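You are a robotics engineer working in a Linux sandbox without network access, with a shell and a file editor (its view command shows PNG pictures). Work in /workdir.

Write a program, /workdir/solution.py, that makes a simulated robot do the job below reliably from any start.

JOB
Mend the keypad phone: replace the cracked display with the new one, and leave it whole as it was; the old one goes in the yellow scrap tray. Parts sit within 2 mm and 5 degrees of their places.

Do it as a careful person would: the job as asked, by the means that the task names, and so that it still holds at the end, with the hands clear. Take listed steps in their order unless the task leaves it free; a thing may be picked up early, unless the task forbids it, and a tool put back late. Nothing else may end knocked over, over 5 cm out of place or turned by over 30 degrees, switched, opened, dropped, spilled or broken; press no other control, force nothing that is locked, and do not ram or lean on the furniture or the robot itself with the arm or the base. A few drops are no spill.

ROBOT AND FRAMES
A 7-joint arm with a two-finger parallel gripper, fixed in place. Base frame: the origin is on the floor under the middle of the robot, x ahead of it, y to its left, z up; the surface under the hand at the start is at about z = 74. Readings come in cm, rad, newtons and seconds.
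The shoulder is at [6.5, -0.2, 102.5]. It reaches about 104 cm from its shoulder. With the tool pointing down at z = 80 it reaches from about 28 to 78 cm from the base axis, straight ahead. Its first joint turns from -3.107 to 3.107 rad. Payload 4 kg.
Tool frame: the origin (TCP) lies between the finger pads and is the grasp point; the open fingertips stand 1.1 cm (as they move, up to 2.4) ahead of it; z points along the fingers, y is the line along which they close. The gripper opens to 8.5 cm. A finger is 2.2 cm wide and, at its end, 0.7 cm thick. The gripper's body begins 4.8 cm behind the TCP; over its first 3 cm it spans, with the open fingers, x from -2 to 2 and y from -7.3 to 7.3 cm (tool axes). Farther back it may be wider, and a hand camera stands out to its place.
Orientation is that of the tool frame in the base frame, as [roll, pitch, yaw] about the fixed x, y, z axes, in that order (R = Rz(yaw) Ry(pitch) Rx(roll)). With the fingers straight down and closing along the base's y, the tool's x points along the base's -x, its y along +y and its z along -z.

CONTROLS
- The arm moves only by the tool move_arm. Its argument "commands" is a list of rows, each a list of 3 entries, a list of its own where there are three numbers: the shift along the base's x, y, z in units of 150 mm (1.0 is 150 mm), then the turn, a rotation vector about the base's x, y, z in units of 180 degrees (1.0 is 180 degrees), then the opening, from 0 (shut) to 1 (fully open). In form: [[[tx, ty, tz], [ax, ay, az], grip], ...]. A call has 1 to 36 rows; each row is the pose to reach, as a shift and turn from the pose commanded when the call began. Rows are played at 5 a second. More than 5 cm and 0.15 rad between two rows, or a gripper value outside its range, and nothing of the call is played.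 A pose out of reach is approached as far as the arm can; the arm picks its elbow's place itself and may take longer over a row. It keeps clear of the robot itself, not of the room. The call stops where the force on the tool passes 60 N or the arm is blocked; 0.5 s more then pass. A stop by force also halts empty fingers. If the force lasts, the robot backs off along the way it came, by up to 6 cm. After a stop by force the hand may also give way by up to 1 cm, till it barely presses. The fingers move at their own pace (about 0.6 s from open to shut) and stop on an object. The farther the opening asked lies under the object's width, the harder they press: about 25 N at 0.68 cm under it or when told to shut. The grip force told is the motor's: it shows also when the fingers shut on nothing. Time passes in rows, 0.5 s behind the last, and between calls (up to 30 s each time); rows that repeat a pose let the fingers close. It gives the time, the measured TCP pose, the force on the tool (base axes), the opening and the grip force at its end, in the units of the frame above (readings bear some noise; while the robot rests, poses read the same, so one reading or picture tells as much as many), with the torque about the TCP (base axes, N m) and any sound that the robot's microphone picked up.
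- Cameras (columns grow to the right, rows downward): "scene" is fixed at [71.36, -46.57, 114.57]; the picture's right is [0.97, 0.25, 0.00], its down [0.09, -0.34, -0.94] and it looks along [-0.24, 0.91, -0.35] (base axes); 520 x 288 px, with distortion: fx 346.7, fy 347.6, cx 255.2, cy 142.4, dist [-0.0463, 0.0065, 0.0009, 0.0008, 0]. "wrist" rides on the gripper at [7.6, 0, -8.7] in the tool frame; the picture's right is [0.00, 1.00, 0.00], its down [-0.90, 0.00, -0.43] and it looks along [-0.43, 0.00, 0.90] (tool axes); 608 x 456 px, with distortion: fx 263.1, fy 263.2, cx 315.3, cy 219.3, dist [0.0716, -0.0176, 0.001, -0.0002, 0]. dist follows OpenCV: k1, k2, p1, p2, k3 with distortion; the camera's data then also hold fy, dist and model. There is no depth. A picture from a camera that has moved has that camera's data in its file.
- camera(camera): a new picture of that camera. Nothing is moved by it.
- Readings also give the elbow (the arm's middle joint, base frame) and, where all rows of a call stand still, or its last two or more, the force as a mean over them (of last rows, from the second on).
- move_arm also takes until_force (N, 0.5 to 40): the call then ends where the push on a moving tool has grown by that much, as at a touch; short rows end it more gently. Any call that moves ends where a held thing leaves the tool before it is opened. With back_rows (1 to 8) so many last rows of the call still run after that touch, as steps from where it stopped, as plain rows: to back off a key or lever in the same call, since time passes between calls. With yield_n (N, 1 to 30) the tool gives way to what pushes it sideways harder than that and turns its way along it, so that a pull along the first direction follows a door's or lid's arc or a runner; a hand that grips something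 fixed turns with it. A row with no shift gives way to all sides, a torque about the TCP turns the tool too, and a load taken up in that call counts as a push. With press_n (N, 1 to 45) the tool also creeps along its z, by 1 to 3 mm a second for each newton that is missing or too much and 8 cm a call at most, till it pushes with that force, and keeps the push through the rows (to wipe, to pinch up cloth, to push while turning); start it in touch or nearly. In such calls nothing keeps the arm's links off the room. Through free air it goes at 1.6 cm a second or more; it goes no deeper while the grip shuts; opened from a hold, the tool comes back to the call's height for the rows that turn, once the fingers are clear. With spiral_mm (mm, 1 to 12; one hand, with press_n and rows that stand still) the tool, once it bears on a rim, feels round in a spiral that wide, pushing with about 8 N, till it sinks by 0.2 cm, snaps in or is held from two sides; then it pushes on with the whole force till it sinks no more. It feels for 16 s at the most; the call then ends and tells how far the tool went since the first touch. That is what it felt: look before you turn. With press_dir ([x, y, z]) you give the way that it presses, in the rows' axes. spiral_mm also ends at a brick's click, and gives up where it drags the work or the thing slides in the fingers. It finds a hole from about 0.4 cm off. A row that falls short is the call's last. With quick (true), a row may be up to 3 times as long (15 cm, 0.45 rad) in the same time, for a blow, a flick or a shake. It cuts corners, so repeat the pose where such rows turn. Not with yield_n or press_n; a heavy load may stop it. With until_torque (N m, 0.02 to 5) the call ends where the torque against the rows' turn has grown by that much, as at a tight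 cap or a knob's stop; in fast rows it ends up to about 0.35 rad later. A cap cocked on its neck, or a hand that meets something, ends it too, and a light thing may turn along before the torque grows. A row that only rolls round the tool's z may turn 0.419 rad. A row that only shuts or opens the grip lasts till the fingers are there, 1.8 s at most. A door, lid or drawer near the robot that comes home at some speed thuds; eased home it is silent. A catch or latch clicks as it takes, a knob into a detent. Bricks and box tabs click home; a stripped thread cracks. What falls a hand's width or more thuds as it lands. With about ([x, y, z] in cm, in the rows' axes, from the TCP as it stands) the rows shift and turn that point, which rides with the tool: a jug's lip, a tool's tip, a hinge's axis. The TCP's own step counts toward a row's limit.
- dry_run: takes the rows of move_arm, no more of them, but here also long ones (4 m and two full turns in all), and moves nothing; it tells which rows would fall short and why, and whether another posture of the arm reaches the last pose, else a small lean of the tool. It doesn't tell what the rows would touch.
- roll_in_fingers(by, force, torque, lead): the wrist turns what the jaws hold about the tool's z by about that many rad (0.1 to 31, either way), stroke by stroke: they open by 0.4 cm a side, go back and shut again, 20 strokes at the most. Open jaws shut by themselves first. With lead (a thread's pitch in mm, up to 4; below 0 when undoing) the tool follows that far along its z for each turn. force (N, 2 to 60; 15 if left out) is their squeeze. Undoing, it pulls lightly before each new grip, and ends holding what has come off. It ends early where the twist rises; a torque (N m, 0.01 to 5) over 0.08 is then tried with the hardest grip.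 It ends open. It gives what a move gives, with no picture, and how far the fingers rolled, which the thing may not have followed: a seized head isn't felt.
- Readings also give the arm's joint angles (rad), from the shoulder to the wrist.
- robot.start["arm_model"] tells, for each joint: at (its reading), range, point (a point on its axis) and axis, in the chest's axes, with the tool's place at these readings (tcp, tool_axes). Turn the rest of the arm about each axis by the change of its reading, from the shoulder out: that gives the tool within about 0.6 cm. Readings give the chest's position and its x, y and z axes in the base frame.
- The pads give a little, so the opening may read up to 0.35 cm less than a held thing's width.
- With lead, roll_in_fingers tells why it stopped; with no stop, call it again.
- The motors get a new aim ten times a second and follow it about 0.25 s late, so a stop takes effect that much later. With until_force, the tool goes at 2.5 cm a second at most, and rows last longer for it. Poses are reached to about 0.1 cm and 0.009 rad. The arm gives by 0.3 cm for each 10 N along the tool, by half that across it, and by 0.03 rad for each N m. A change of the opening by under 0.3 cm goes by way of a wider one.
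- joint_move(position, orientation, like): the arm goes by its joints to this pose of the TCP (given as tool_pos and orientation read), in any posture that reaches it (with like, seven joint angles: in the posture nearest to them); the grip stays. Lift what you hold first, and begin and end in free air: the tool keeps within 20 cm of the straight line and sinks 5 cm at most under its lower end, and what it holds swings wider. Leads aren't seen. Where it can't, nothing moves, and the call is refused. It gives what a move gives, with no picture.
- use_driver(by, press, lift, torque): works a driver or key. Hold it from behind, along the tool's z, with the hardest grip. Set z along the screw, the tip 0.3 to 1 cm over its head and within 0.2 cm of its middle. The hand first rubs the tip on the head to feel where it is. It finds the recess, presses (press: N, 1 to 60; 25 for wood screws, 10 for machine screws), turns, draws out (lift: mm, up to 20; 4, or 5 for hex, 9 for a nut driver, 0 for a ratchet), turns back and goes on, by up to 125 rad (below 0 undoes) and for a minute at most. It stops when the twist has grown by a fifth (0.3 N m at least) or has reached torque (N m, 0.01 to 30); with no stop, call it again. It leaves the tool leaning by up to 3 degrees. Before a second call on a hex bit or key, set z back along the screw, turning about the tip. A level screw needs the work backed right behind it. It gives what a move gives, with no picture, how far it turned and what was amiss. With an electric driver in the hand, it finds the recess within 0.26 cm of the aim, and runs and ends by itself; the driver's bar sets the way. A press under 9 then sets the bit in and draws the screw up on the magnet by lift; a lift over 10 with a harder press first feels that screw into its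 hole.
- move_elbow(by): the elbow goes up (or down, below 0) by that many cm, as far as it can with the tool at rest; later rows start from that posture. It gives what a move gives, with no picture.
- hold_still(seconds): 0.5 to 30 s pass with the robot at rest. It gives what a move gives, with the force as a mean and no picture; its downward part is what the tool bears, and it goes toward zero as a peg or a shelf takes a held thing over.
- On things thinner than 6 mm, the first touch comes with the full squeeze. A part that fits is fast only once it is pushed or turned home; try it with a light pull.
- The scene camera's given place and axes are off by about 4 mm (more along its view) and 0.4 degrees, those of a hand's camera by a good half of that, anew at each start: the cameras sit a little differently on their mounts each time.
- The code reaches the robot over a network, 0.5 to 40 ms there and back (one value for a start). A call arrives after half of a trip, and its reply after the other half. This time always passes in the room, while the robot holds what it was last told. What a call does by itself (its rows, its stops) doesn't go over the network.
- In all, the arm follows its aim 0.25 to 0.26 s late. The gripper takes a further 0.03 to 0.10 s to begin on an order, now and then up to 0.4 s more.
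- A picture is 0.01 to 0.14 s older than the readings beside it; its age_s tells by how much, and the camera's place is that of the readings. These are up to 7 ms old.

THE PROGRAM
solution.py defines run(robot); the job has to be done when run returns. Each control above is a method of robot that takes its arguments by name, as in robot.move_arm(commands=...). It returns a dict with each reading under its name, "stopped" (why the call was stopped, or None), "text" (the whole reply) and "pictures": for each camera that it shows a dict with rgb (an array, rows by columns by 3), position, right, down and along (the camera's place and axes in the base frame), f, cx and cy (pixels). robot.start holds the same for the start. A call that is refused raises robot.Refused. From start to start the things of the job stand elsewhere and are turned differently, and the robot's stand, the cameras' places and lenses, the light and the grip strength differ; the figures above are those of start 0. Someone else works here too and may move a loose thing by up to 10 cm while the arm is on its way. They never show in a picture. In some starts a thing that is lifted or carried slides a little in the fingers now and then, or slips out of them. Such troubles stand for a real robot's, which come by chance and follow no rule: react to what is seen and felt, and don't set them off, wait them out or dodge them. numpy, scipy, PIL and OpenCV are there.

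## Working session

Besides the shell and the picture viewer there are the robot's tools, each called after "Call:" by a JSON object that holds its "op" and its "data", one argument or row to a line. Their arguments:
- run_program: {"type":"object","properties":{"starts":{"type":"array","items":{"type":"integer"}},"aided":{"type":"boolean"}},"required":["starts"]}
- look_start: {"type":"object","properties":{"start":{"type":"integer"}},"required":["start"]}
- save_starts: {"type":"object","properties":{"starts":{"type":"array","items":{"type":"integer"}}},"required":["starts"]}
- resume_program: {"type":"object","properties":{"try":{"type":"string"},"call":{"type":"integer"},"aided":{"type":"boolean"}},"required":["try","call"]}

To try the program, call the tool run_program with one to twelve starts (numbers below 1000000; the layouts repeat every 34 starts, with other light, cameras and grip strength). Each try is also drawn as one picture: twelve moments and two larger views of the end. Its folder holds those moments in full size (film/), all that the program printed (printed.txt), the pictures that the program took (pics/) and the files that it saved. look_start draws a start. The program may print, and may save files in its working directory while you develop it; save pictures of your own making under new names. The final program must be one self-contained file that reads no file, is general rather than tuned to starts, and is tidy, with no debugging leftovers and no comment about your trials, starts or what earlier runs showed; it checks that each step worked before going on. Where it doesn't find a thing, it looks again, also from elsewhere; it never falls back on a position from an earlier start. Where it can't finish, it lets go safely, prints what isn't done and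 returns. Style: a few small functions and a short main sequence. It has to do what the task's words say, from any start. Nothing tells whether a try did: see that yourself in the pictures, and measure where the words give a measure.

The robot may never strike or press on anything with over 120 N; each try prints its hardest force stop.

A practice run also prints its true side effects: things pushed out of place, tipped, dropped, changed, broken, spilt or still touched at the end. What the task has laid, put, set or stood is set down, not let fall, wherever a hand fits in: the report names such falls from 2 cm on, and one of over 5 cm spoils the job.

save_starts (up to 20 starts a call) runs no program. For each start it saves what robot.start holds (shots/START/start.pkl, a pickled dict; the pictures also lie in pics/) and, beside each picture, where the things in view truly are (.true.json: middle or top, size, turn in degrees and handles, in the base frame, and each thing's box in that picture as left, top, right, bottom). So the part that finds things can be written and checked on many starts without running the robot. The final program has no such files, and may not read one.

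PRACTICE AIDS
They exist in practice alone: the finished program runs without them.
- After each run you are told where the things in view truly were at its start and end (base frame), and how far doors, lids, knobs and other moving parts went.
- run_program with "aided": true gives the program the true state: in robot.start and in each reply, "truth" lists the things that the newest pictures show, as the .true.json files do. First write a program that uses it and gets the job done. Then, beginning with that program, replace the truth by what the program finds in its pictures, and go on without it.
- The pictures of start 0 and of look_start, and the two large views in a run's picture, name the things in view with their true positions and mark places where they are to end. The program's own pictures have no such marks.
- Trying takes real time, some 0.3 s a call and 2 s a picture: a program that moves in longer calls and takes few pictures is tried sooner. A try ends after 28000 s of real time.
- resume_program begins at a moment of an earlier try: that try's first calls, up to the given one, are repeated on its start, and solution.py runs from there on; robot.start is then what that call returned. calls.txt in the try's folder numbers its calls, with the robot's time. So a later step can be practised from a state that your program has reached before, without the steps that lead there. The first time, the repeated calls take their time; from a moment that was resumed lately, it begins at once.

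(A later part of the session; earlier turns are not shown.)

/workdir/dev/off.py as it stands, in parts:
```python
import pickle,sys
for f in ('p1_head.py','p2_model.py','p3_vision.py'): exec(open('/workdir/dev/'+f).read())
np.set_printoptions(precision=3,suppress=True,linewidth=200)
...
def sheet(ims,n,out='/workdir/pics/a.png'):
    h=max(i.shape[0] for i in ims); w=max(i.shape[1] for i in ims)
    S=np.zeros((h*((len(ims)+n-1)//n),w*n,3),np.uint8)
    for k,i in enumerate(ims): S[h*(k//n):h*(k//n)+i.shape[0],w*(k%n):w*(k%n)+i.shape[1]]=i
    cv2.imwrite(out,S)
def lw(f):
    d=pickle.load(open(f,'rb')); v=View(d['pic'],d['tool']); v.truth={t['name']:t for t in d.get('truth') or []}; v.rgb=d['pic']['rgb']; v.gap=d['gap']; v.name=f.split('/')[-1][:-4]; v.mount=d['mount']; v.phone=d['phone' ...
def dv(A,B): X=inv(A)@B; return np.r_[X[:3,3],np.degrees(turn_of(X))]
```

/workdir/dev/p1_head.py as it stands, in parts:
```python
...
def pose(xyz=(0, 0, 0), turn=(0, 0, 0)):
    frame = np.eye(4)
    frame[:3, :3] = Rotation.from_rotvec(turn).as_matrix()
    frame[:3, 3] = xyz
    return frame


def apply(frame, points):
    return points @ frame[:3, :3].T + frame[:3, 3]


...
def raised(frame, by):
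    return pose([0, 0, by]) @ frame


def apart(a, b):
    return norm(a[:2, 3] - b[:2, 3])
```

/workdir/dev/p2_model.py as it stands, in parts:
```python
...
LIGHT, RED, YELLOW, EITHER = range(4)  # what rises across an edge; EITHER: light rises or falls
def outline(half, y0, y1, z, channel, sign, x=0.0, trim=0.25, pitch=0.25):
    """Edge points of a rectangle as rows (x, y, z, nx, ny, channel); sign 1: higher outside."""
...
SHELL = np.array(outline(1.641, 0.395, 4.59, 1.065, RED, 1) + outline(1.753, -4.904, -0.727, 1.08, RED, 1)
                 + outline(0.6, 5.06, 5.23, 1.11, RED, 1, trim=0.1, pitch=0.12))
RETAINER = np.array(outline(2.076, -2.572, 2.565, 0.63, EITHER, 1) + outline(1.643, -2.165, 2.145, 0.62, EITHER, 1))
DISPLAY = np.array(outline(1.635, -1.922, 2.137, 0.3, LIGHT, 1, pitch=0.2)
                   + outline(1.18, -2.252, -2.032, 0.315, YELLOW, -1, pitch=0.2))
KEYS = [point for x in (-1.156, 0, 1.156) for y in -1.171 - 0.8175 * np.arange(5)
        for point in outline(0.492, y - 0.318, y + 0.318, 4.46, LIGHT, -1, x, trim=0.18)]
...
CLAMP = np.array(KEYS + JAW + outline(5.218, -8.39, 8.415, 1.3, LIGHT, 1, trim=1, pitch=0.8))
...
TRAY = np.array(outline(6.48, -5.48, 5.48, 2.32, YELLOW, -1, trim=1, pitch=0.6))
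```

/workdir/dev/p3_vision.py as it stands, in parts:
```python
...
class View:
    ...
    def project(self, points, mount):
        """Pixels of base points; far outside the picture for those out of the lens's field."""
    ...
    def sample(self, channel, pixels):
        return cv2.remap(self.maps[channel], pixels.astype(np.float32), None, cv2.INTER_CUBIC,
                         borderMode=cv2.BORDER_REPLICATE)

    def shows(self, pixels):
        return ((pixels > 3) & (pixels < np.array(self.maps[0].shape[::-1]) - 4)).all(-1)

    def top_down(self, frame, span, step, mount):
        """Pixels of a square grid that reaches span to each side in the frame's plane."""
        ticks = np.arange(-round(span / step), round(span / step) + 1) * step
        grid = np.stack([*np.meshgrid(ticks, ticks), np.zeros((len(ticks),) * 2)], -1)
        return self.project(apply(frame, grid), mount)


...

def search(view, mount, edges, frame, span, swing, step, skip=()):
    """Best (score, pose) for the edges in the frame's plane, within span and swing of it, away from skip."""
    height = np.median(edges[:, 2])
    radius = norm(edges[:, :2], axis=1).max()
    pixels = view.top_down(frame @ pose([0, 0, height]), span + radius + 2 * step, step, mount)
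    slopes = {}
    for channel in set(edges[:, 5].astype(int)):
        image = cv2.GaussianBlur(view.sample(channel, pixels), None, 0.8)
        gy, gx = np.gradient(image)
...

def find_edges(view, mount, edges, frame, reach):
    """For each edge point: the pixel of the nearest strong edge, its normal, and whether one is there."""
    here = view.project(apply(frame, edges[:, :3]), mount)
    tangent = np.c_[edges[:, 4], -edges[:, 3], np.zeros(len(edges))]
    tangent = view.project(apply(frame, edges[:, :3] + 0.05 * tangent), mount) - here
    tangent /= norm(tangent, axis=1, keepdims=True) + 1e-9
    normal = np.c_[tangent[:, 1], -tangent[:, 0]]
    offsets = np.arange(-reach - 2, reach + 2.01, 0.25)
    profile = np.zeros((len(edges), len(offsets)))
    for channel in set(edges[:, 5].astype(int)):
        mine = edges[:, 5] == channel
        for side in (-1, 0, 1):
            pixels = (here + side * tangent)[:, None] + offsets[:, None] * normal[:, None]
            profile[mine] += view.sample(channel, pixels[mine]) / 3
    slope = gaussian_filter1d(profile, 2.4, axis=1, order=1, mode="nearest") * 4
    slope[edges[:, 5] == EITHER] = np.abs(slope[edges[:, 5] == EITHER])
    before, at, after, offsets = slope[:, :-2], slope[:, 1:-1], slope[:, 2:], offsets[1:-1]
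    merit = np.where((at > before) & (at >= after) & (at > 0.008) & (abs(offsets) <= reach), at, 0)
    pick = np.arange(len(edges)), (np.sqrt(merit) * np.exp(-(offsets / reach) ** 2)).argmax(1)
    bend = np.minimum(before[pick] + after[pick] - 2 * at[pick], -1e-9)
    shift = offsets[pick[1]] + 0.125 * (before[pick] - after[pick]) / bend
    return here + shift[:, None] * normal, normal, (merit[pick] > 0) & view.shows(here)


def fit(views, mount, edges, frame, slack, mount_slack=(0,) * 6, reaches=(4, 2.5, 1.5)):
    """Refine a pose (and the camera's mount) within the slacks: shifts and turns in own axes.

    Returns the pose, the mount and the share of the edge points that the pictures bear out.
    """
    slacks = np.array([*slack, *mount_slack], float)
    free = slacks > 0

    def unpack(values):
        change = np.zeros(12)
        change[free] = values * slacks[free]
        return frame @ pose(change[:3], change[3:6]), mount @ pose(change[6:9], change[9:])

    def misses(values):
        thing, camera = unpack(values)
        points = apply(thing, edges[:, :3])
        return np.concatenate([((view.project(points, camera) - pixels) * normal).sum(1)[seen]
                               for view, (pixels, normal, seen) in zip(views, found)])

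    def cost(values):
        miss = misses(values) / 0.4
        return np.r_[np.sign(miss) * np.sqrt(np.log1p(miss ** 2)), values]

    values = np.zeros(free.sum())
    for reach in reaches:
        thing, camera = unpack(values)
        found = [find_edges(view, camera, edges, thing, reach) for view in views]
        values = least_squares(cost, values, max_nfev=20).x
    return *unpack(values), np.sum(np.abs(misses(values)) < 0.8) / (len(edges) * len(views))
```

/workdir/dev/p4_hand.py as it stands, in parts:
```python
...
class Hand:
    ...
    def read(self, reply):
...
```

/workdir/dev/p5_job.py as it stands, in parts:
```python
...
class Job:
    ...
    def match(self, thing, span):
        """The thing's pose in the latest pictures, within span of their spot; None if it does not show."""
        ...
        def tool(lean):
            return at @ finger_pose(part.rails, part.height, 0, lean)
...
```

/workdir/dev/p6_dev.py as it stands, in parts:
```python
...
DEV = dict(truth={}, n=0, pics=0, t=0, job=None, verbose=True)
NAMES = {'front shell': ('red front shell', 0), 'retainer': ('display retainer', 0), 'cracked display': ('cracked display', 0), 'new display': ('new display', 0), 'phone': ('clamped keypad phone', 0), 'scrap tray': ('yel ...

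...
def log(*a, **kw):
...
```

```bash
cd /workdir/dev; cat >> off.py <<'E'
def draw2(v,mount,edges,T,z=2,pad=15,tag=''):
    uv=v.project(apply(T,edges[:,:3]),mount); px,n,seen=find_edges(v,mount,edges,T,1.5); ok=seen&(abs(((px-uv)*n).sum(1))<.8)
    lo=np.maximum(uv.min(0)-pad,0).astype(int); hi=np.minimum(uv.max(0)+pad,[608,456]).astype(int)
    im=cv2.resize(np.ascontiguousarray(v.rgb[lo[1]:hi[1],lo[0]:hi[0],::-1]),None,fx=z,fy=z,interpolation=cv2.INTER_CUBIC)
    for p,o in zip((uv-lo+.5)*z-.5,ok): cv2.circle(im,(int(round(p[0])),int(round(p[1]))),1,(0,255,0) if o else (0,0,255),-1)
    cv2.putText(im,v.name+' %.2f '%ok.mean()+tag,(4,14),0,.5,(0,255,255)); return im
def truepose(v,name):
    t=v.truth[name]; return pose([*t['centre'][:2],t['foot_top_z'][0]],[0,0,np.radians(t['yaw'])])
E
cat > m14.py <<'E'
from off import *
ims=[]
for f in ('013_start7/v237','013_start7/v276','013_start7/v355','013_start7/v261','012_start14/v232','013_start7/v269'):
    v=lw('../runs/'+f+'.pkl'); T=truepose(v,'display retainer')
    P,_,q=fit([v],v.mount,RETAINER,T,[1,1,1,.2,.02,.03]); print(f,q,dv(T,P)); ims.append(draw2(v,v.mount,RETAINER,P,z=4))
sheet(ims,3)
E
python m14.py; grep -h "held retainer" ../runs/013*/log.txt | cut -c1-150
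```

```text
013_start7/v237 0.8951612903225806 [-0.033 -0.085 -0.104 -0.715 -0.127 -0.   ]
013_start7/v276 0.9435483870967742 [ 0.041 -0.126 -0.09  -0.665  0.309 -0.286]
013_start7/v355 0.9032258064516129 [-0.035 -0.047 -0.062 -0.341 -0.486 -0.025]
013_start7/v261 0.8629032258064516 [ 0.018 -0.062 -0.032 -0.65   0.005  0.011]
012_start14/v232 0.9032258064516129 [ 0.012 -0.032 -0.069  0.01  -0.351  0.075]
013_start7/v269 0.9516129032258065 [-0.01  -0.068 -0.015  0.049 -0.317 -0.048]
#106 held retainer 0.80 [-0.01  0.03 -0.  ] [-0.3 -0.3  0.1] rel [19.03 -1.99  3.04] [-0.3 -0.4 -0.2] ERR [ 0.03 -0.04  0.05] yaw -0.1 tilt 0
#243 held retainer 0.92 [ 0.07 -0.04 -0.03] [-0.2 -0.   0.1] rel [0.21 2.38 4.91] [-0.1 -0.  -0. ] ERR [ 0.   -0.06 -0.08] yaw -0.0 tilt 0
#97 held retainer 0.90 [-0.01  0.02 -0.01] [-0.2 -0.5 -0. ] rel [19.09 -1.84  2.96] [ 0.1 -0.6 -0.2] ERR [-0.01 -0.02 -0.09] yaw -0.2 tilt 0
#247 held retainer 0.94 [ 0.04 -0.08 -0.07] [-0.8  0.4 -0.1] rel [0.09 2.16 4.99] [-0.8  0.4 -0.1] ERR [ 0.01 -0.05 -0.15] yaw -0.2 tilt 0
#95 held retainer 0.87 [ 0.02 -0.01 -0.02] [ 0.   0.4 -0.2] rel [19.13 -1.94  2.89] [-0.1  0.3 -0. ] ERR [ 0.01  0.01 -0.03] yaw -0.1 tilt 0
#353 held retainer 0.90 [-0.   -0.02 -0.  ] [-0.3  0.2 -0.1] rel [-0.04  2.44  4.79] [-0.2  0.3  0.2] ERR [ 0.01 -0.02 -0.03] yaw -0.0 tilt 0
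#93 held retainer 0.77 [ 0.    0.02 -0.01] [-0.  -0.4  0.1] rel [19.03 -2.06  3.03] [ 0.  -0.5  0.2] ERR [ 0.03 -0.02 -0.  ] yaw 0.2 tilt 0
#239 held retainer 0.84 [-0.05 -0.04 -0.2 ] [-0.   0.   0.4] rel [-0.07  2.5   4.71] [-0.2  0.   0.6] ERR [-0.03 -0.03 -0.13] yaw 0.5 tilt 0
#103 held retainer 0.80 [ 0.   -0.03 -0.04] [-0.3 -0.1  0.1] rel [19.14 -2.01  2.91] [-0.3 -0.1  0.2] ERR [ 0.02 -0.07 -0.12] yaw 0.4 tilt 0
#259 held retainer 0.96 [-0.02 -0.02 -0.06] [-0.4  0.1 -0.3] rel [-0.02  2.45  4.78] [-0.3  0.5 -0.1] ERR [-0.05 -0.05 -0.05] yaw 0.0 tilt 0
#99 held retainer 0.87 [-0.04 -0.02 -0.02] [-0.3  0.2 -0.1] rel [18.88 -1.94  3.01] [-0.1  0.1  0. ] ERR [ 0.03  0.02 -0.13] yaw 0.0 tilt 0
#227 held retainer 0.92 [-0.02 -0.07 -0.06] [-0.1 -0.  -0.1] rel [-0.04  2.31  4.87] [-0.4 -0.   0.2] ERR [-0.03 -0.02 -0.07] yaw 0.1 tilt 0
#107 held retainer 0.93 [ 0.04 -0.03 -0.1 ] [-0.7 -0.1  0.1] rel [18.96 -1.99  2.86] [-0.8 -0.3  0.2] ERR [-0.05 -0.04 -0.05] yaw 0.1 tilt 0
#250 held retainer 0.94 [-0.03 -0.02 -0.05] [-0.5 -0.3 -0.2] rel [0.15 2.22 4.67] [-0.8  0.  -0.2] ERR [-0.02 -0.05 -0.14] yaw -0.4 tilt 0
#95 held retainer 0.90 [-0.    0.   -0.02] [-0.5 -0.1 -0.2] rel [18.92 -1.85  2.95] [-0.3 -0.  -0.3] ERR [-0.01 -0.01 -0.09] yaw -0.5 tilt 0
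#237 held retainer 0.89 [-0.03 -0.09 -0.1 ] [-1.4  0.5 -0.5] rel [0.   2.27 4.85] [-1.4  0.5 -0.2] ERR [-0.03 -0.15 -0.19] yaw -0.4 tilt 0
#276 held retainer 0.94 [-0.   -0.08  0.02] [-0.7  0.3 -0.4] rel [-0.    2.21  4.84] [-0.7  0.3 -0.1] ERR [ 0.04 -0.13 -0.09] yaw -0.3 tilt 0
#317 held retainer 0.91 [ 0.01 -0.08  0.02] [-1.   0.  -0.4] rel [0.06 2.24 4.92] [-1.   0.  -0.2] ERR [ 0.02 -0.19 -0.11] yaw -0.4 tilt 0
#355 held retainer 0.90 [0.02 0.01 0.08] [-0.3 -0.5  0. ] rel [-0.01  2.4   4.97] [-0.3 -0.5  0.2] ERR [-0.04 -0.05 -0.06] yaw -0.0 tilt 0
```

View /workdir/pics/a.png

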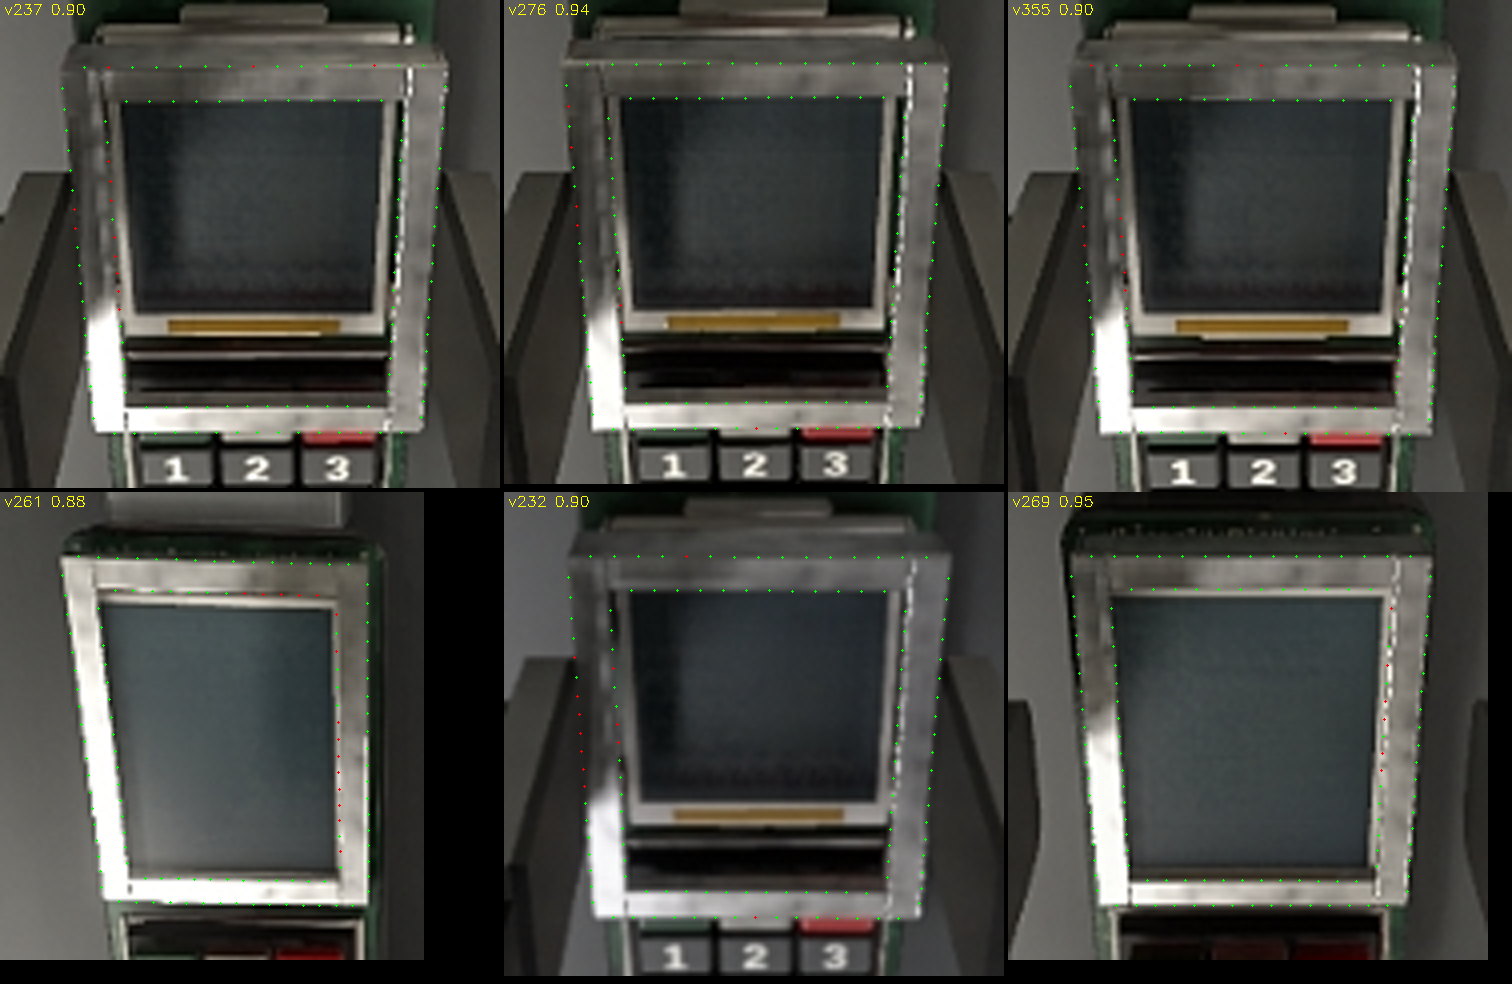

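```bash
cd /workdir/dev; python - <<'E'
s=open('p3_vision.py').read()
a=s.index('def search('); b=s.index('def find_edges')
s=s[:a]+'''def search(view, mount, edges, frame, span, step):
    """The few best (score, pose) for the edges in the frame's plane, within span and a quarter turn of it."""
    radius = norm(edges[:, :2], axis=1).max()
    pixels = view.top_down(raised(frame, np.median(edges[:, 2])), span + radius + 2 * step, step, mount)
    slopes = {}
    for channel in set(edges[:, 5].astype(int)):
        gy, gx = np.gradient(cv2.GaussianBlur(view.sample(channel, pixels), None, 0.8))
        weight = view.shows(pixels) / (np.hypot(gx, gy) + 0.025)
        slopes[channel] = gx * weight, gy * weight
    half = round(span / step)
    size, first = 2 * half + 1, len(pixels) // 2 - half
    best, yaws = np.zeros((2, size, size), np.float32)
    for yaw in np.linspace(-np.pi / 2, np.pi / 2, 2 * int(radius / step) + 3):
        spin = pose(turn=[0, 0, yaw])[:2, :2]
        cells = np.rint(edges[:, :2] @ spin.T / step).astype(int) + first
        score = np.zeros_like(best)
        for (col, row), (nx, ny), channel in zip(cells, (edges[:, 3:5] @ spin.T).tolist(), edges[:, 5]):
            gx, gy = (g[row:row + size, col:col + size] for g in slopes[int(channel)])
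            along = nx * gx + ny * gy
            score += np.abs(along) if channel == EITHER else along
        best, yaws = np.maximum(best, score), np.where(score > best, yaw, yaws)
    hits = []
    for _ in range(3):
        row, col = np.unravel_index(best.argmax(), best.shape)
        place = pose([(col - half) * step, (row - half) * step, 0], [0, 0, yaws[row, col]])
        hits.append((best[row, col] / len(edges), frame @ place))
        cv2.circle(best, (int(col), int(row)), round(2 / step), 0, -1)
    return hits


'''+s[b:]
s=s.replace('''    Returns the pose, the mount and the share of the edge points that the pictures bear out.
''','''    Returns the pose, the mount and how well the pictures bear it out (0 to 1), overall and on its weakest side.
''')
s=s.replace('''        return np.concatenate([((view.project(points, camera) - pixels) * normal).sum(1)[seen]
                               for view, (pixels, normal, seen) in zip(views, found)])
''','''        return np.array([np.where(seen, ((view.project(points, camera) - pixels) * normal).sum(1), 9)
                         for view, (pixels, normal, seen) in zip(views, found)])
''').replace("miss = misses(values) / 0.4","miss = misses(values).ravel() / 0.4")
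s=s.replace('''    return *unpack(values), np.sum(np.abs(misses(values)) < 0.8) / (len(edges) * len(views))
''','''    borne = (np.abs(misses(values)) < 0.8).mean(0)
    sides = [borne[(edges[:, 3:] == side).all(1)] for side in np.unique(edges[:, 3:], axis=0)]
    return *unpack(values), (borne.mean() + min(side.mean() for side in sides if len(side) > 5)) / 2
''')
open('p3_vision.py','w').write(s)
E
cat > m15.py <<'E'
# quality of true and false matches on logged view pairs
from off import *
import glob,re,time
N={'red front shell':SHELL,'display retainer':RETAINER,'cracked display':DISPLAY,'new display':DISPLAY}
res={}
for d in sorted(glob.glob('../runs/013*'))[:8]:
    L=open(d+'/log.txt').read().split('\n'); fs=sorted(glob.glob(d+'/v*.pkl')); ids=[int(f[-7:-4]) for f in fs]; done=set()
    for l in L:
        m=re.match(r'#(\d+) (match|held|relook) (front shell|retainer|cracked display|new display|phone|scrap tray)',l)
        if not m or m.groups() in done: continue
        done.add(m.groups()); k=ids.index(int(m[1])) if int(m[1]) in ids else None
        if k is None: continue
        vs=[lw(f) for f in fs[k-(m[2]=='match'):k+1]]; v=vs[-1]
        name={'front shell':'red front shell','retainer':'display retainer'}.get(m[3],m[3])
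        if name=='phone': q=fit(vs,v.mount,CLAMP,v.phone,[1,1,0,0,0,.1])[2]
        elif name=='scrap tray': q=fit(vs,v.mount,TRAY,truepose(v,'yellow scrap tray'),[1,1,0,0,0,.1])[2]
        else:
            if name not in v.truth: continue
            T=truepose(v,name); P,_,q=fit(vs,v.mount,N[name],T,[1,1,1,.2,.2,.2])
            if m[2]=='match':
                for o in ([.5,0,0],[0,.45,0],[0,-.6,0],[-1,.3,0]):
                    P2,_,q2=fit(vs,v.mount,N[name],T@pose(o),[1,1,1,.2,.2,.2])
                    if norm(dv(P,P2)[:3])>.25: res.setdefault((name,'false'),[]).append(q2)
        res.setdefault((name,m[2]),[]).append(q)
for k in sorted(res): r=np.sort(res[k]); print(k,len(r),r[:4].round(2),np.median(r).round(2),r[-4:].round(2))
E
time python m15.py
```

```text
('cracked display', 'false') 88 [0.16 0.18 0.18 0.18] 0.29 [0.51 0.55 0.57 0.76]
('cracked display', 'held') 8 [0.97 0.97 0.97 0.97] 0.98 [1. 1. 1. 1.]
('cracked display', 'match') 22 [0.44 0.5  0.65 0.66] 0.98 [1. 1. 1. 1.]
('display retainer', 'false') 112 [0.12 0.13 0.16 0.16] 0.65 [0.89 0.94 0.94 0.94]
('display retainer', 'held') 19 [0.67 0.68 0.71 0.78] 0.84 [0.89 0.9  0.93 0.94]
('display retainer', 'match') 28 [0.74 0.8  0.81 0.83] 0.94 [0.99 1.   1.   1.  ]
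('new display', 'false') 91 [0.08 0.15 0.16 0.16] 0.26 [0.57 0.57 0.57 0.66]
('new display', 'held') 8 [1. 1. 1. 1.] 1.0 [1. 1. 1. 1.]
('new display', 'match') 23 [0.69 0.71 0.73 0.73] 1.0 [1. 1. 1. 1.]
('phone', 'match') 51 [0.68 0.68 0.69 0.69] 0.73 [0.85 0.85 0.85 0.86]
('red front shell', 'false') 128 [0.06 0.06 0.06 0.06] 0.27 [0.42 0.43 0.43 0.43]
('red front shell', 'held') 16 [0.76 0.76 0.77 0.78] 0.81 [0.93 0.96 0.96 0.96]
('red front shell', 'match') 32 [0.89 0.91 0.92 0.92] 0.94 [1. 1. 1. 1.]
('scrap tray', 'match') 20 [0.62 0.64 0.68 0.75] 0.85 [0.87 0.87 0.88 0.92]
real	0m25.553s
user	0m25.239s
sys	0m0.340s
```

```bash
cd /workdir/dev; sed -e "s/if norm(dv(P,P2)\[:3\])>.25: res/if norm(dv(P,P2)[:3])>.25 and q2>.72: print('F',d[-6:],v.name,name,round(q,2),round(q2,2),dv(v.phone,T)[:2].round(),dv(T,P2).round(2))\n                    if 0: res/" -e "s/^        res.setdefault((name,m\[2\]),\[\]).append(q)/        if q<.75 and name in N: print('LOW',d[-6:],v.name,name,m[2],round(q,2),dv(v.phone,T)[:2].round(),dv(v.phone,v.tool)[:3].round())/" m15.py > m16.py; python m16.py
```

```text
F start0 v086 display retainer 0.81 0.74 [-0.  2.] [ 0.01  0.38 -0.06 -2.17  0.67  0.43]
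LOW start0 v106 display retainer held 0.71 [19. -2.] [19. -2.  5.]
LOW start0 v168 cracked display match 0.65 [39.  0.] [42. -0.  9.]
F start0 v229 display retainer 0.99 0.94 [19. -2.] [-0.03  0.47 -0.01  0.25 -0.19 -0.16]
F start0 v229 display retainer 0.99 0.89 [19. -2.] [-0.03 -0.38 -0.01 -0.33 -0.28 -0.19]
F start0 v270 display retainer 0.96 0.73 [-0.  2.] [ 0.    0.42 -0.01 -1.19  0.1  -0.11]
F start1 v083 display retainer 0.97 0.77 [0. 2.] [-0.01  0.34 -0.09 -2.44  0.29  0.27]
LOW start1 v162 cracked display match 0.69 [39. -0.] [42. -0.  9.]
F start1 v227 display retainer 0.98 0.74 [19. -2.] [-0.04  0.46 -0.03  0.41  0.07  0.36]
F start1 v227 display retainer 0.98 0.86 [19. -2.] [-0.04 -0.4  -0.03  0.08  0.16  0.38]
F start2 v080 display retainer 0.94 0.76 [0. 2.] [-0.05  0.39 -0.04 -1.13  0.42  0.08]
F start2 v146 cracked display 1.0 0.76 [26.  1.] [  0.     0.32   0.32 -17.17   3.    -1.2 ]
LOW start2 v192 cracked display match 0.72 [26.  1.] [22.  2. 16.]
LOW start2 v278 new display match 0.73 [-16.  -4.] [-12.   0.   8.]
F start2 v335 display retainer 1.0 0.8 [18.  6.] [ 0.04  0.45 -0.08 -0.03 -0.25  0.21]
F start2 v335 display retainer 1.0 0.79 [18.  6.] [ 0.04 -0.39 -0.08 -0.46  0.08  0.17]
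F start3 v077 display retainer 0.93 0.77 [-0.  2.] [ 0.03  0.41 -0.06 -1.94 -0.76  0.09]
LOW start3 v093 display retainer held 0.68 [19. -2.] [19. -2.  5.]
LOW start3 v156 cracked display match 0.44 [39.  0.] [42. -0.  9.]
F start3 v221 display retainer 1.0 0.76 [19. -2.] [ 0.39  0.01 -0.1   0.36 -0.46 -0.36]
F start3 v221 display retainer 1.0 0.94 [19. -2.] [-0.04  0.44 -0.11 -0.06 -0.01 -0.28]
F start3 v221 display retainer 1.0 0.87 [19. -2.] [-0.05 -0.43 -0.11 -0.34 -0.23 -0.29]
F start4 v083 display retainer 0.93 0.72 [-0.  2.] [ 0.01  0.39 -0.   -1.46 -0.18  0.45]
LOW start4 v103 display retainer held 0.67 [19. -2.] [19. -2.  5.]
LOW start4 v170 cracked display match 0.66 [39. -0.] [42. -1.  9.]
LOW start4 v182 new display match 0.71 [-20.   4.] [-12.  -0.   8.]
F start4 v238 display retainer 0.97 0.88 [19. -2.] [ 0.    0.46 -0.04  0.43 -0.03  0.48]
F start4 v238 display retainer 0.97 0.89 [19. -2.] [ 0.01 -0.38 -0.04 -0.22 -0.1   0.4 ]
LOW start4 v285 display retainer match 0.74 [-0.  2.] [ 3. -0. 11.]
F start5 v212 display retainer 0.99 0.77 [19. -2.] [-0.05  0.45 -0.04  0.58 -0.28  0.29]
F start5 v212 display retainer 0.99 0.89 [19. -2.] [-0.04 -0.4  -0.03 -0.29 -0.61  0.17]
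F start6 v088 display retainer 0.96 0.75 [0. 2.] [-0.05  0.38 -0.03 -1.93 -0.15  0.25]
LOW start6 v173 cracked display match 0.5 [39.  0.] [42. -0.  9.]
LOW start6 v191 new display match 0.73 [-20.   3.] [-18.   4.   9.]
F start6 v233 display retainer 0.95 0.74 [19. -2.] [ 0.01  0.45 -0.05 -0.23  0.46  0.27]
F start6 v233 display retainer 0.95 0.79 [19. -2.] [ 0.01 -0.43 -0.05 -0.26  0.61  0.17]
F start6 v276 display retainer 0.94 0.77 [0. 2.] [-0.03  0.4  -0.08 -0.54  0.68 -0.02]
F start7 v080 display retainer 0.98 0.73 [0. 2.] [-0.06 -0.47 -0.1  -0.77  0.27  0.1 ]
LOW start7 v170 new display match 0.69 [-16.  -3.] [-12.   0.   8.]
F start7 v219 display retainer 1.0 0.81 [19. -2.] [ 0.03  0.4  -0.07 -0.64 -0.46  0.16]
F start7 v219 display retainer 1.0 0.94 [19. -2.] [ 0.03 -0.45 -0.07 -0.24 -0.12  0.12]
F start7 v261 display retainer 0.9 0.78 [0. 3.] [ 0.01  0.34 -0.07 -0.58 -0.25 -0.05]
F start7 v303 display retainer 0.83 0.76 [-0.  3.] [ 0.06  0.41 -0.03 -0.57 -0.78 -0.01]
```

```bash
cd /workdir/dev; python - <<'E'
s=open('p2_model.py').read()
s=s.replace('''DISPLAY = np.array(outline(1.635, -1.922, 2.137, 0.3, LIGHT, 1, pitch=0.2)
                   + outline(1.18, -2.252, -2.032, 0.315, YELLOW, -1, pitch=0.2))
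''','''GOLD_STRIP = [(x, -2.032, 0.315, 0, -1, YELLOW) for x in np.linspace(-1, 1, 16)]
DISPLAY = np.array(outline(1.635, -1.922, 2.137, 0.3, LIGHT, 1, pitch=0.2) + GOLD_STRIP)
''')
open('p2_model.py','w').write(s)
E
cat > m17.py <<'E'
# false positives: search each part in logged pairs, ignoring hits near the true ones
from off import *
import glob,re,time
N={'shell':(SHELL,['red front shell']),'retainer':(RETAINER,['display retainer']),'display':(DISPLAY,['cracked display','new display'])}
for d in ('013_start0','013_start3','013_start7'):
    d='../runs/'+d
    L=open(d+'/log.txt').read().split('\n'); fs=sorted(glob.glob(d+'/v*.pkl')); ids=[int(f[-7:-4]) for f in fs]
    ks=sorted({ids.index(int(m[1])) for l in L for m in [re.match(r'#(\d+) match',l)] if m and int(m[1]) in ids})
    for k in ks[1:9]:
        vs=[lw(f) for f in fs[k-1:k+1]]; v=vs[-1]; spot=(vs[0].tool[:3,3]+v.tool[:3,3])/2; out=[]
        for n,(E,names) in N.items():
            t0=time.time()
            hits=[h for z in (.2,1.3,2.6,3.9) for flip in ((0,) if n=='retainer' else (0,np.pi)) for h in search(vs[0],v.mount,E,pose([*spot[:2],74+z],[0,0,-np.pi/4+flip]),10,.15)]
            hits.sort(key=lambda h:-h[0]); bt=(0,-1); bf=(0,None)
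            for r,(sc,g) in enumerate(hits[:10]):
                P,_,q=fit(vs,v.mount,E,g,[1,1,1,.2,.2,.2])
                dist=min([apart(P,truepose(v,x)) for x in names if x in v.truth]+[99])
                if dist<.25 and q>bt[0]+.02: bt=(round(q,2),r)
                if dist>1.5 and q>bf[0] and -.4<P[2,3]-74<5.5: bf=(round(q,2),dv(v.phone,P)[:3].round(1).tolist())
            out.append(f'{n} T{float(bt[0])}@{bt[1]} F{float(bf[0])} {bf[1] if bf[0]>.55 else ""}')
        print(d[-6:],v.name,dv(v.phone,v.tool)[:2].round(),' | '.join(out),round(time.time()-t0,1))
E
python m17.py
```

```text
start0 v086 [3. 2.] shell T0.78@0 F0.47  | retainer T0.81@0 F0.72 [9.4, 1.5, 2.6] | display T0.95@0 F0.43  0.8
start0 v126 [41. -0.] shell T0.0@-1 F0.15  | retainer T0.0@-1 F0.2  | display T0.0@-1 F0.2  0.8
start0 v132 [3. 2.] shell T0.81@0 F0.47  | retainer T0.0@-1 F0.64 [0.2, -3.3, 2.4] | display T0.0@-1 F0.59 [0.2, -2.6, 2.0] 1.0
start0 v168 [42. -0.] shell T0.0@-1 F0.28  | retainer T0.0@-1 F0.54  | display T0.91@0 F0.28  1.0
start0 v174 [ 3. -0.] shell T0.0@-1 F0.47  | retainer T0.0@-1 F0.64 [0.1, 2.4, 3.1] | display T0.0@-1 F0.5  1.0
start0 v180 [-12.  -0.] shell T0.0@-1 F0.27  | retainer T0.0@-1 F0.5  | display T0.95@0 F0.36  0.9
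start0 v220 [ 3. -0.] shell T0.0@-1 F0.42  | retainer T0.0@-1 F0.66 [0.1, 2.2, 2.5] | display T1.0@4 F0.83 [0.0, -3.9, 0.1] 0.8
start0 v229 [22. -2.] shell T0.9@0 F0.55  | retainer T0.99@0 F0.58 [11.5, -4.2, 1.4] | display T0.0@-1 F0.36  0.8
start3 v077 [3. 2.] shell T0.77@0 F0.47  | retainer T0.93@0 F0.56 [0.2, -3.5, 2.3] | display T0.93@1 F0.36  0.8
start3 v115 [44.  1.] shell T0.0@-1 F0.14  | retainer T0.0@-1 F0.21  | display T0.0@-1 F0.36  0.8
start3 v121 [3. 2.] shell T0.76@0 F0.51  | retainer T0.0@-1 F0.66 [9.6, 1.3, 2.4] | display T0.98@3 F0.54  0.8
start3 v156 [42. -0.] shell T0.0@-1 F0.28  | retainer T0.0@-1 F0.44  | display T0.98@0 F0.28  0.8
start3 v162 [ 3. -0.] shell T0.89@4 F0.45  | retainer T0.0@-1 F0.62 [9.3, 1.1, 2.6] | display T0.0@-1 F0.44  0.8
start3 v168 [-12.  -0.] shell T0.0@-1 F0.35  | retainer T0.0@-1 F0.54  | display T1.0@0 F0.09  0.8
start3 v174 [-17.   7.] shell T0.0@-1 F0.3  | retainer T0.0@-1 F0.62 [-20.0, 7.9, 1.3] | display T1.0@1 F0.26  0.8
start3 v212 [ 3. -0.] shell T0.85@5 F0.49  | retainer T0.0@-1 F0.66 [0.1, 2.1, 2.4] | display T1.0@5 F0.83 [0.0, -3.9, 0.1] 0.8
start7 v080 [3. 2.] shell T0.79@7 F0.45  | retainer T0.98@0 F0.77 [9.9, 1.2, 1.5] | display T0.95@1 F0.53  0.9
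start7 v115 [42.  1.] shell T0.0@-1 F0.11  | retainer T0.0@-1 F0.27  | display T0.0@-1 F0.22  0.9
start7 v121 [3. 2.] shell T0.79@0 F0.36  | retainer T0.0@-1 F0.7 [0.1, 2.0, 2.3] | display T0.0@-1 F0.6 [-0.1, -3.9, 0.9] 0.9
start7 v158 [42.  0.] shell T0.0@-1 F0.36  | retainer T0.0@-1 F0.67 [39.0, 0.2, 0.1] | display T1.0@0 F0.24  1.0
start7 v164 [ 3. -0.] shell T0.0@-1 F0.35  | retainer T0.0@-1 F0.66 [-0.0, 2.3, 2.8] | display T0.0@-1 F0.56 [0.1, -3.5, 3.6] 0.9
start7 v170 [-12.   0.] shell T0.0@-1 F0.25  | retainer T0.0@-1 F0.61 [-16.6, -2.7, 1.2] | display T0.69@0 F0.39  1.0
start7 v176 [-14.  -3.] shell T0.0@-1 F0.32  | retainer T0.0@-1 F0.59 [-16.3, -3.2, 0.2] | display T1.0@1 F0.41  1.0
start7 v210 [ 3. -0.] shell T0.0@-1 F0.26  | retainer T0.0@-1 F0.62 [0.1, 2.2, 2.6] | display T0.0@-1 F0.61 [0.2, -2.3, 2.0] 1.1
```

```bash
cd /workdir/dev; ls; cat build.sh; cat p1_head.py p2_model.py
```

```text
M14.npy
build.sh
corr14.npy
e1.py
e2.py
e3.py
e4.py
e5.py
e6.py
ev.py
lib.py
m1.py
m10.py
m11.py
m12.py
m13.py
m14.py
m15.py
m16.py
m17.py
m2.py
m3.py
m4.py
m5.py
m6.py
m7.py
m8.py
m9.py
mont.py
off.py
p1_head.py
p2_model.py
p3_vision.py
p4_hand.py
p5_job.py
p6_dev.py
vis.py
#!/bin/bash
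cd /workdir/dev
if [ "$1" = final ]; then cat p1_head.py p2_model.py p3_vision.py p4_hand.py p5_job.py | grep -v '#D$' > ../solution.py
else cat p1_head.py p2_model.py p3_vision.py p4_hand.py p5_job.py p6_dev.py > ../solution.py; fi
python -m py_compile ../solution.py && wc -l ../solution.py
"""Replace the cracked display of the clamped keypad phone.

Lengths are in cm, angles in rad, forces in N; poses are 4 x 4 matrices in the base frame.
A thing's own frame lies in the middle of its underside, with y toward the phone's earpiece.
Things are found by fitting their edges to pictures of the wrist camera.
"""
import re
from dataclasses import dataclass

import cv2
import numpy as np
from numpy.linalg import inv, norm
from scipy.ndimage import gaussian_filter1d
from scipy.optimize import least_squares
from scipy.spatial.transform import Rotation


# ---------------------------------------------------------------- geometry

def pose(xyz=(0, 0, 0), turn=(0, 0, 0)):
    frame = np.eye(4)
    frame[:3, :3] = Rotation.from_rotvec(turn).as_matrix()
    frame[:3, 3] = xyz
    return frame


def apply(frame, points):
    return points @ frame[:3, :3].T + frame[:3, 3]


def turn_of(frame):
    return Rotation.from_matrix(frame[:3, :3]).as_rotvec()


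def yaw_of(frame):
    return np.arctan2(frame[1, 0], frame[0, 0])


def tilt_of(frame):
    return np.arccos(min(frame[2, 2], 1))


def level(frame, z=None):
    """The same place and heading without tilt, at height z if that is given."""
    return pose([*frame[:2, 3], frame[2, 3] if z is None else z], [0, 0, yaw_of(frame)])


def raised(frame, by):
    return pose([0, 0, by]) @ frame


def apart(a, b):
    return norm(a[:2, 3] - b[:2, 3])


# ---------------------------------------------------------------- the things

LIGHT, RED, YELLOW, EITHER = range(4)  # what rises across an edge; EITHER: light rises or falls


def outline(half, y0, y1, z, channel, sign, x=0.0, trim=0.25, pitch=0.25):
    """Edge points of a rectangle as rows (x, y, z, nx, ny, channel); sign 1: higher outside."""
    def spread(a, b):
        return np.linspace(a + trim, b - trim, int((b - a - 2 * trim) / pitch) + 1) if b - a > 2 * trim else []
    sides = [(x + s * half, y, z, s * sign, 0, channel) for y in spread(y0, y1) for s in (-1, 1)]
    ends = [(x + u, y, z, 0, s * sign, channel) for u in spread(-half, half) for y, s in ((y0, -1), (y1, 1))]
    return sides + ends


@dataclass(eq=False)
class Thing:
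    name: str
    edges: np.ndarray
    width: float  # along its x; parts are gripped across it
    height: float
    seat: tuple = None  # a part's place in the phone's frame
    tips: float = 0.0  # height of the gripping fingertips over its underside
    play: float = 0.3  # how far it may slide in the fingers and still be fitted
    rails: float = 0.0  # finger gap at which the tips press its clips home; 0: it has no clips
    at: np.ndarray = None  # where it was last seen


SHELL = np.array(outline(1.641, 0.395, 4.59, 1.065, RED, 1) + outline(1.753, -4.904, -0.727, 1.08, RED, 1)
                 + outline(0.6, 5.06, 5.23, 1.11, RED, 1, trim=0.1, pitch=0.12))
RETAINER = np.array(outline(2.076, -2.572, 2.565, 0.63, EITHER, 1) + outline(1.643, -2.165, 2.145, 0.62, EITHER, 1))
GOLD_STRIP = [(x, -2.032, 0.315, 0, -1, YELLOW) for x in np.linspace(-1, 1, 16)]
DISPLAY = np.array(outline(1.635, -1.922, 2.137, 0.3, LIGHT, 1, pitch=0.2) + GOLD_STRIP)
KEYS = [point for x in (-1.156, 0, 1.156) for y in -1.171 - 0.8175 * np.arange(5)
        for point in outline(0.492, y - 0.318, y + 0.318, 4.46, LIGHT, -1, x, trim=0.18)]
JAW = [point for point in outline(1.686, 5.45, 6.896, 3.075, LIGHT, -1) if point[1] > 5.45]
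CLAMP = np.array(KEYS + JAW + outline(5.218, -8.39, 8.415, 1.3, LIGHT, 1, trim=1, pitch=0.8))
CLOSED_PHONE = np.vstack([CLAMP, SHELL + [0, 0, 3.3, 0, 0, 0]])
TRAY = np.array(outline(6.48, -5.48, 5.48, 2.32, YELLOW, -1, trim=1, pitch=0.6))
```

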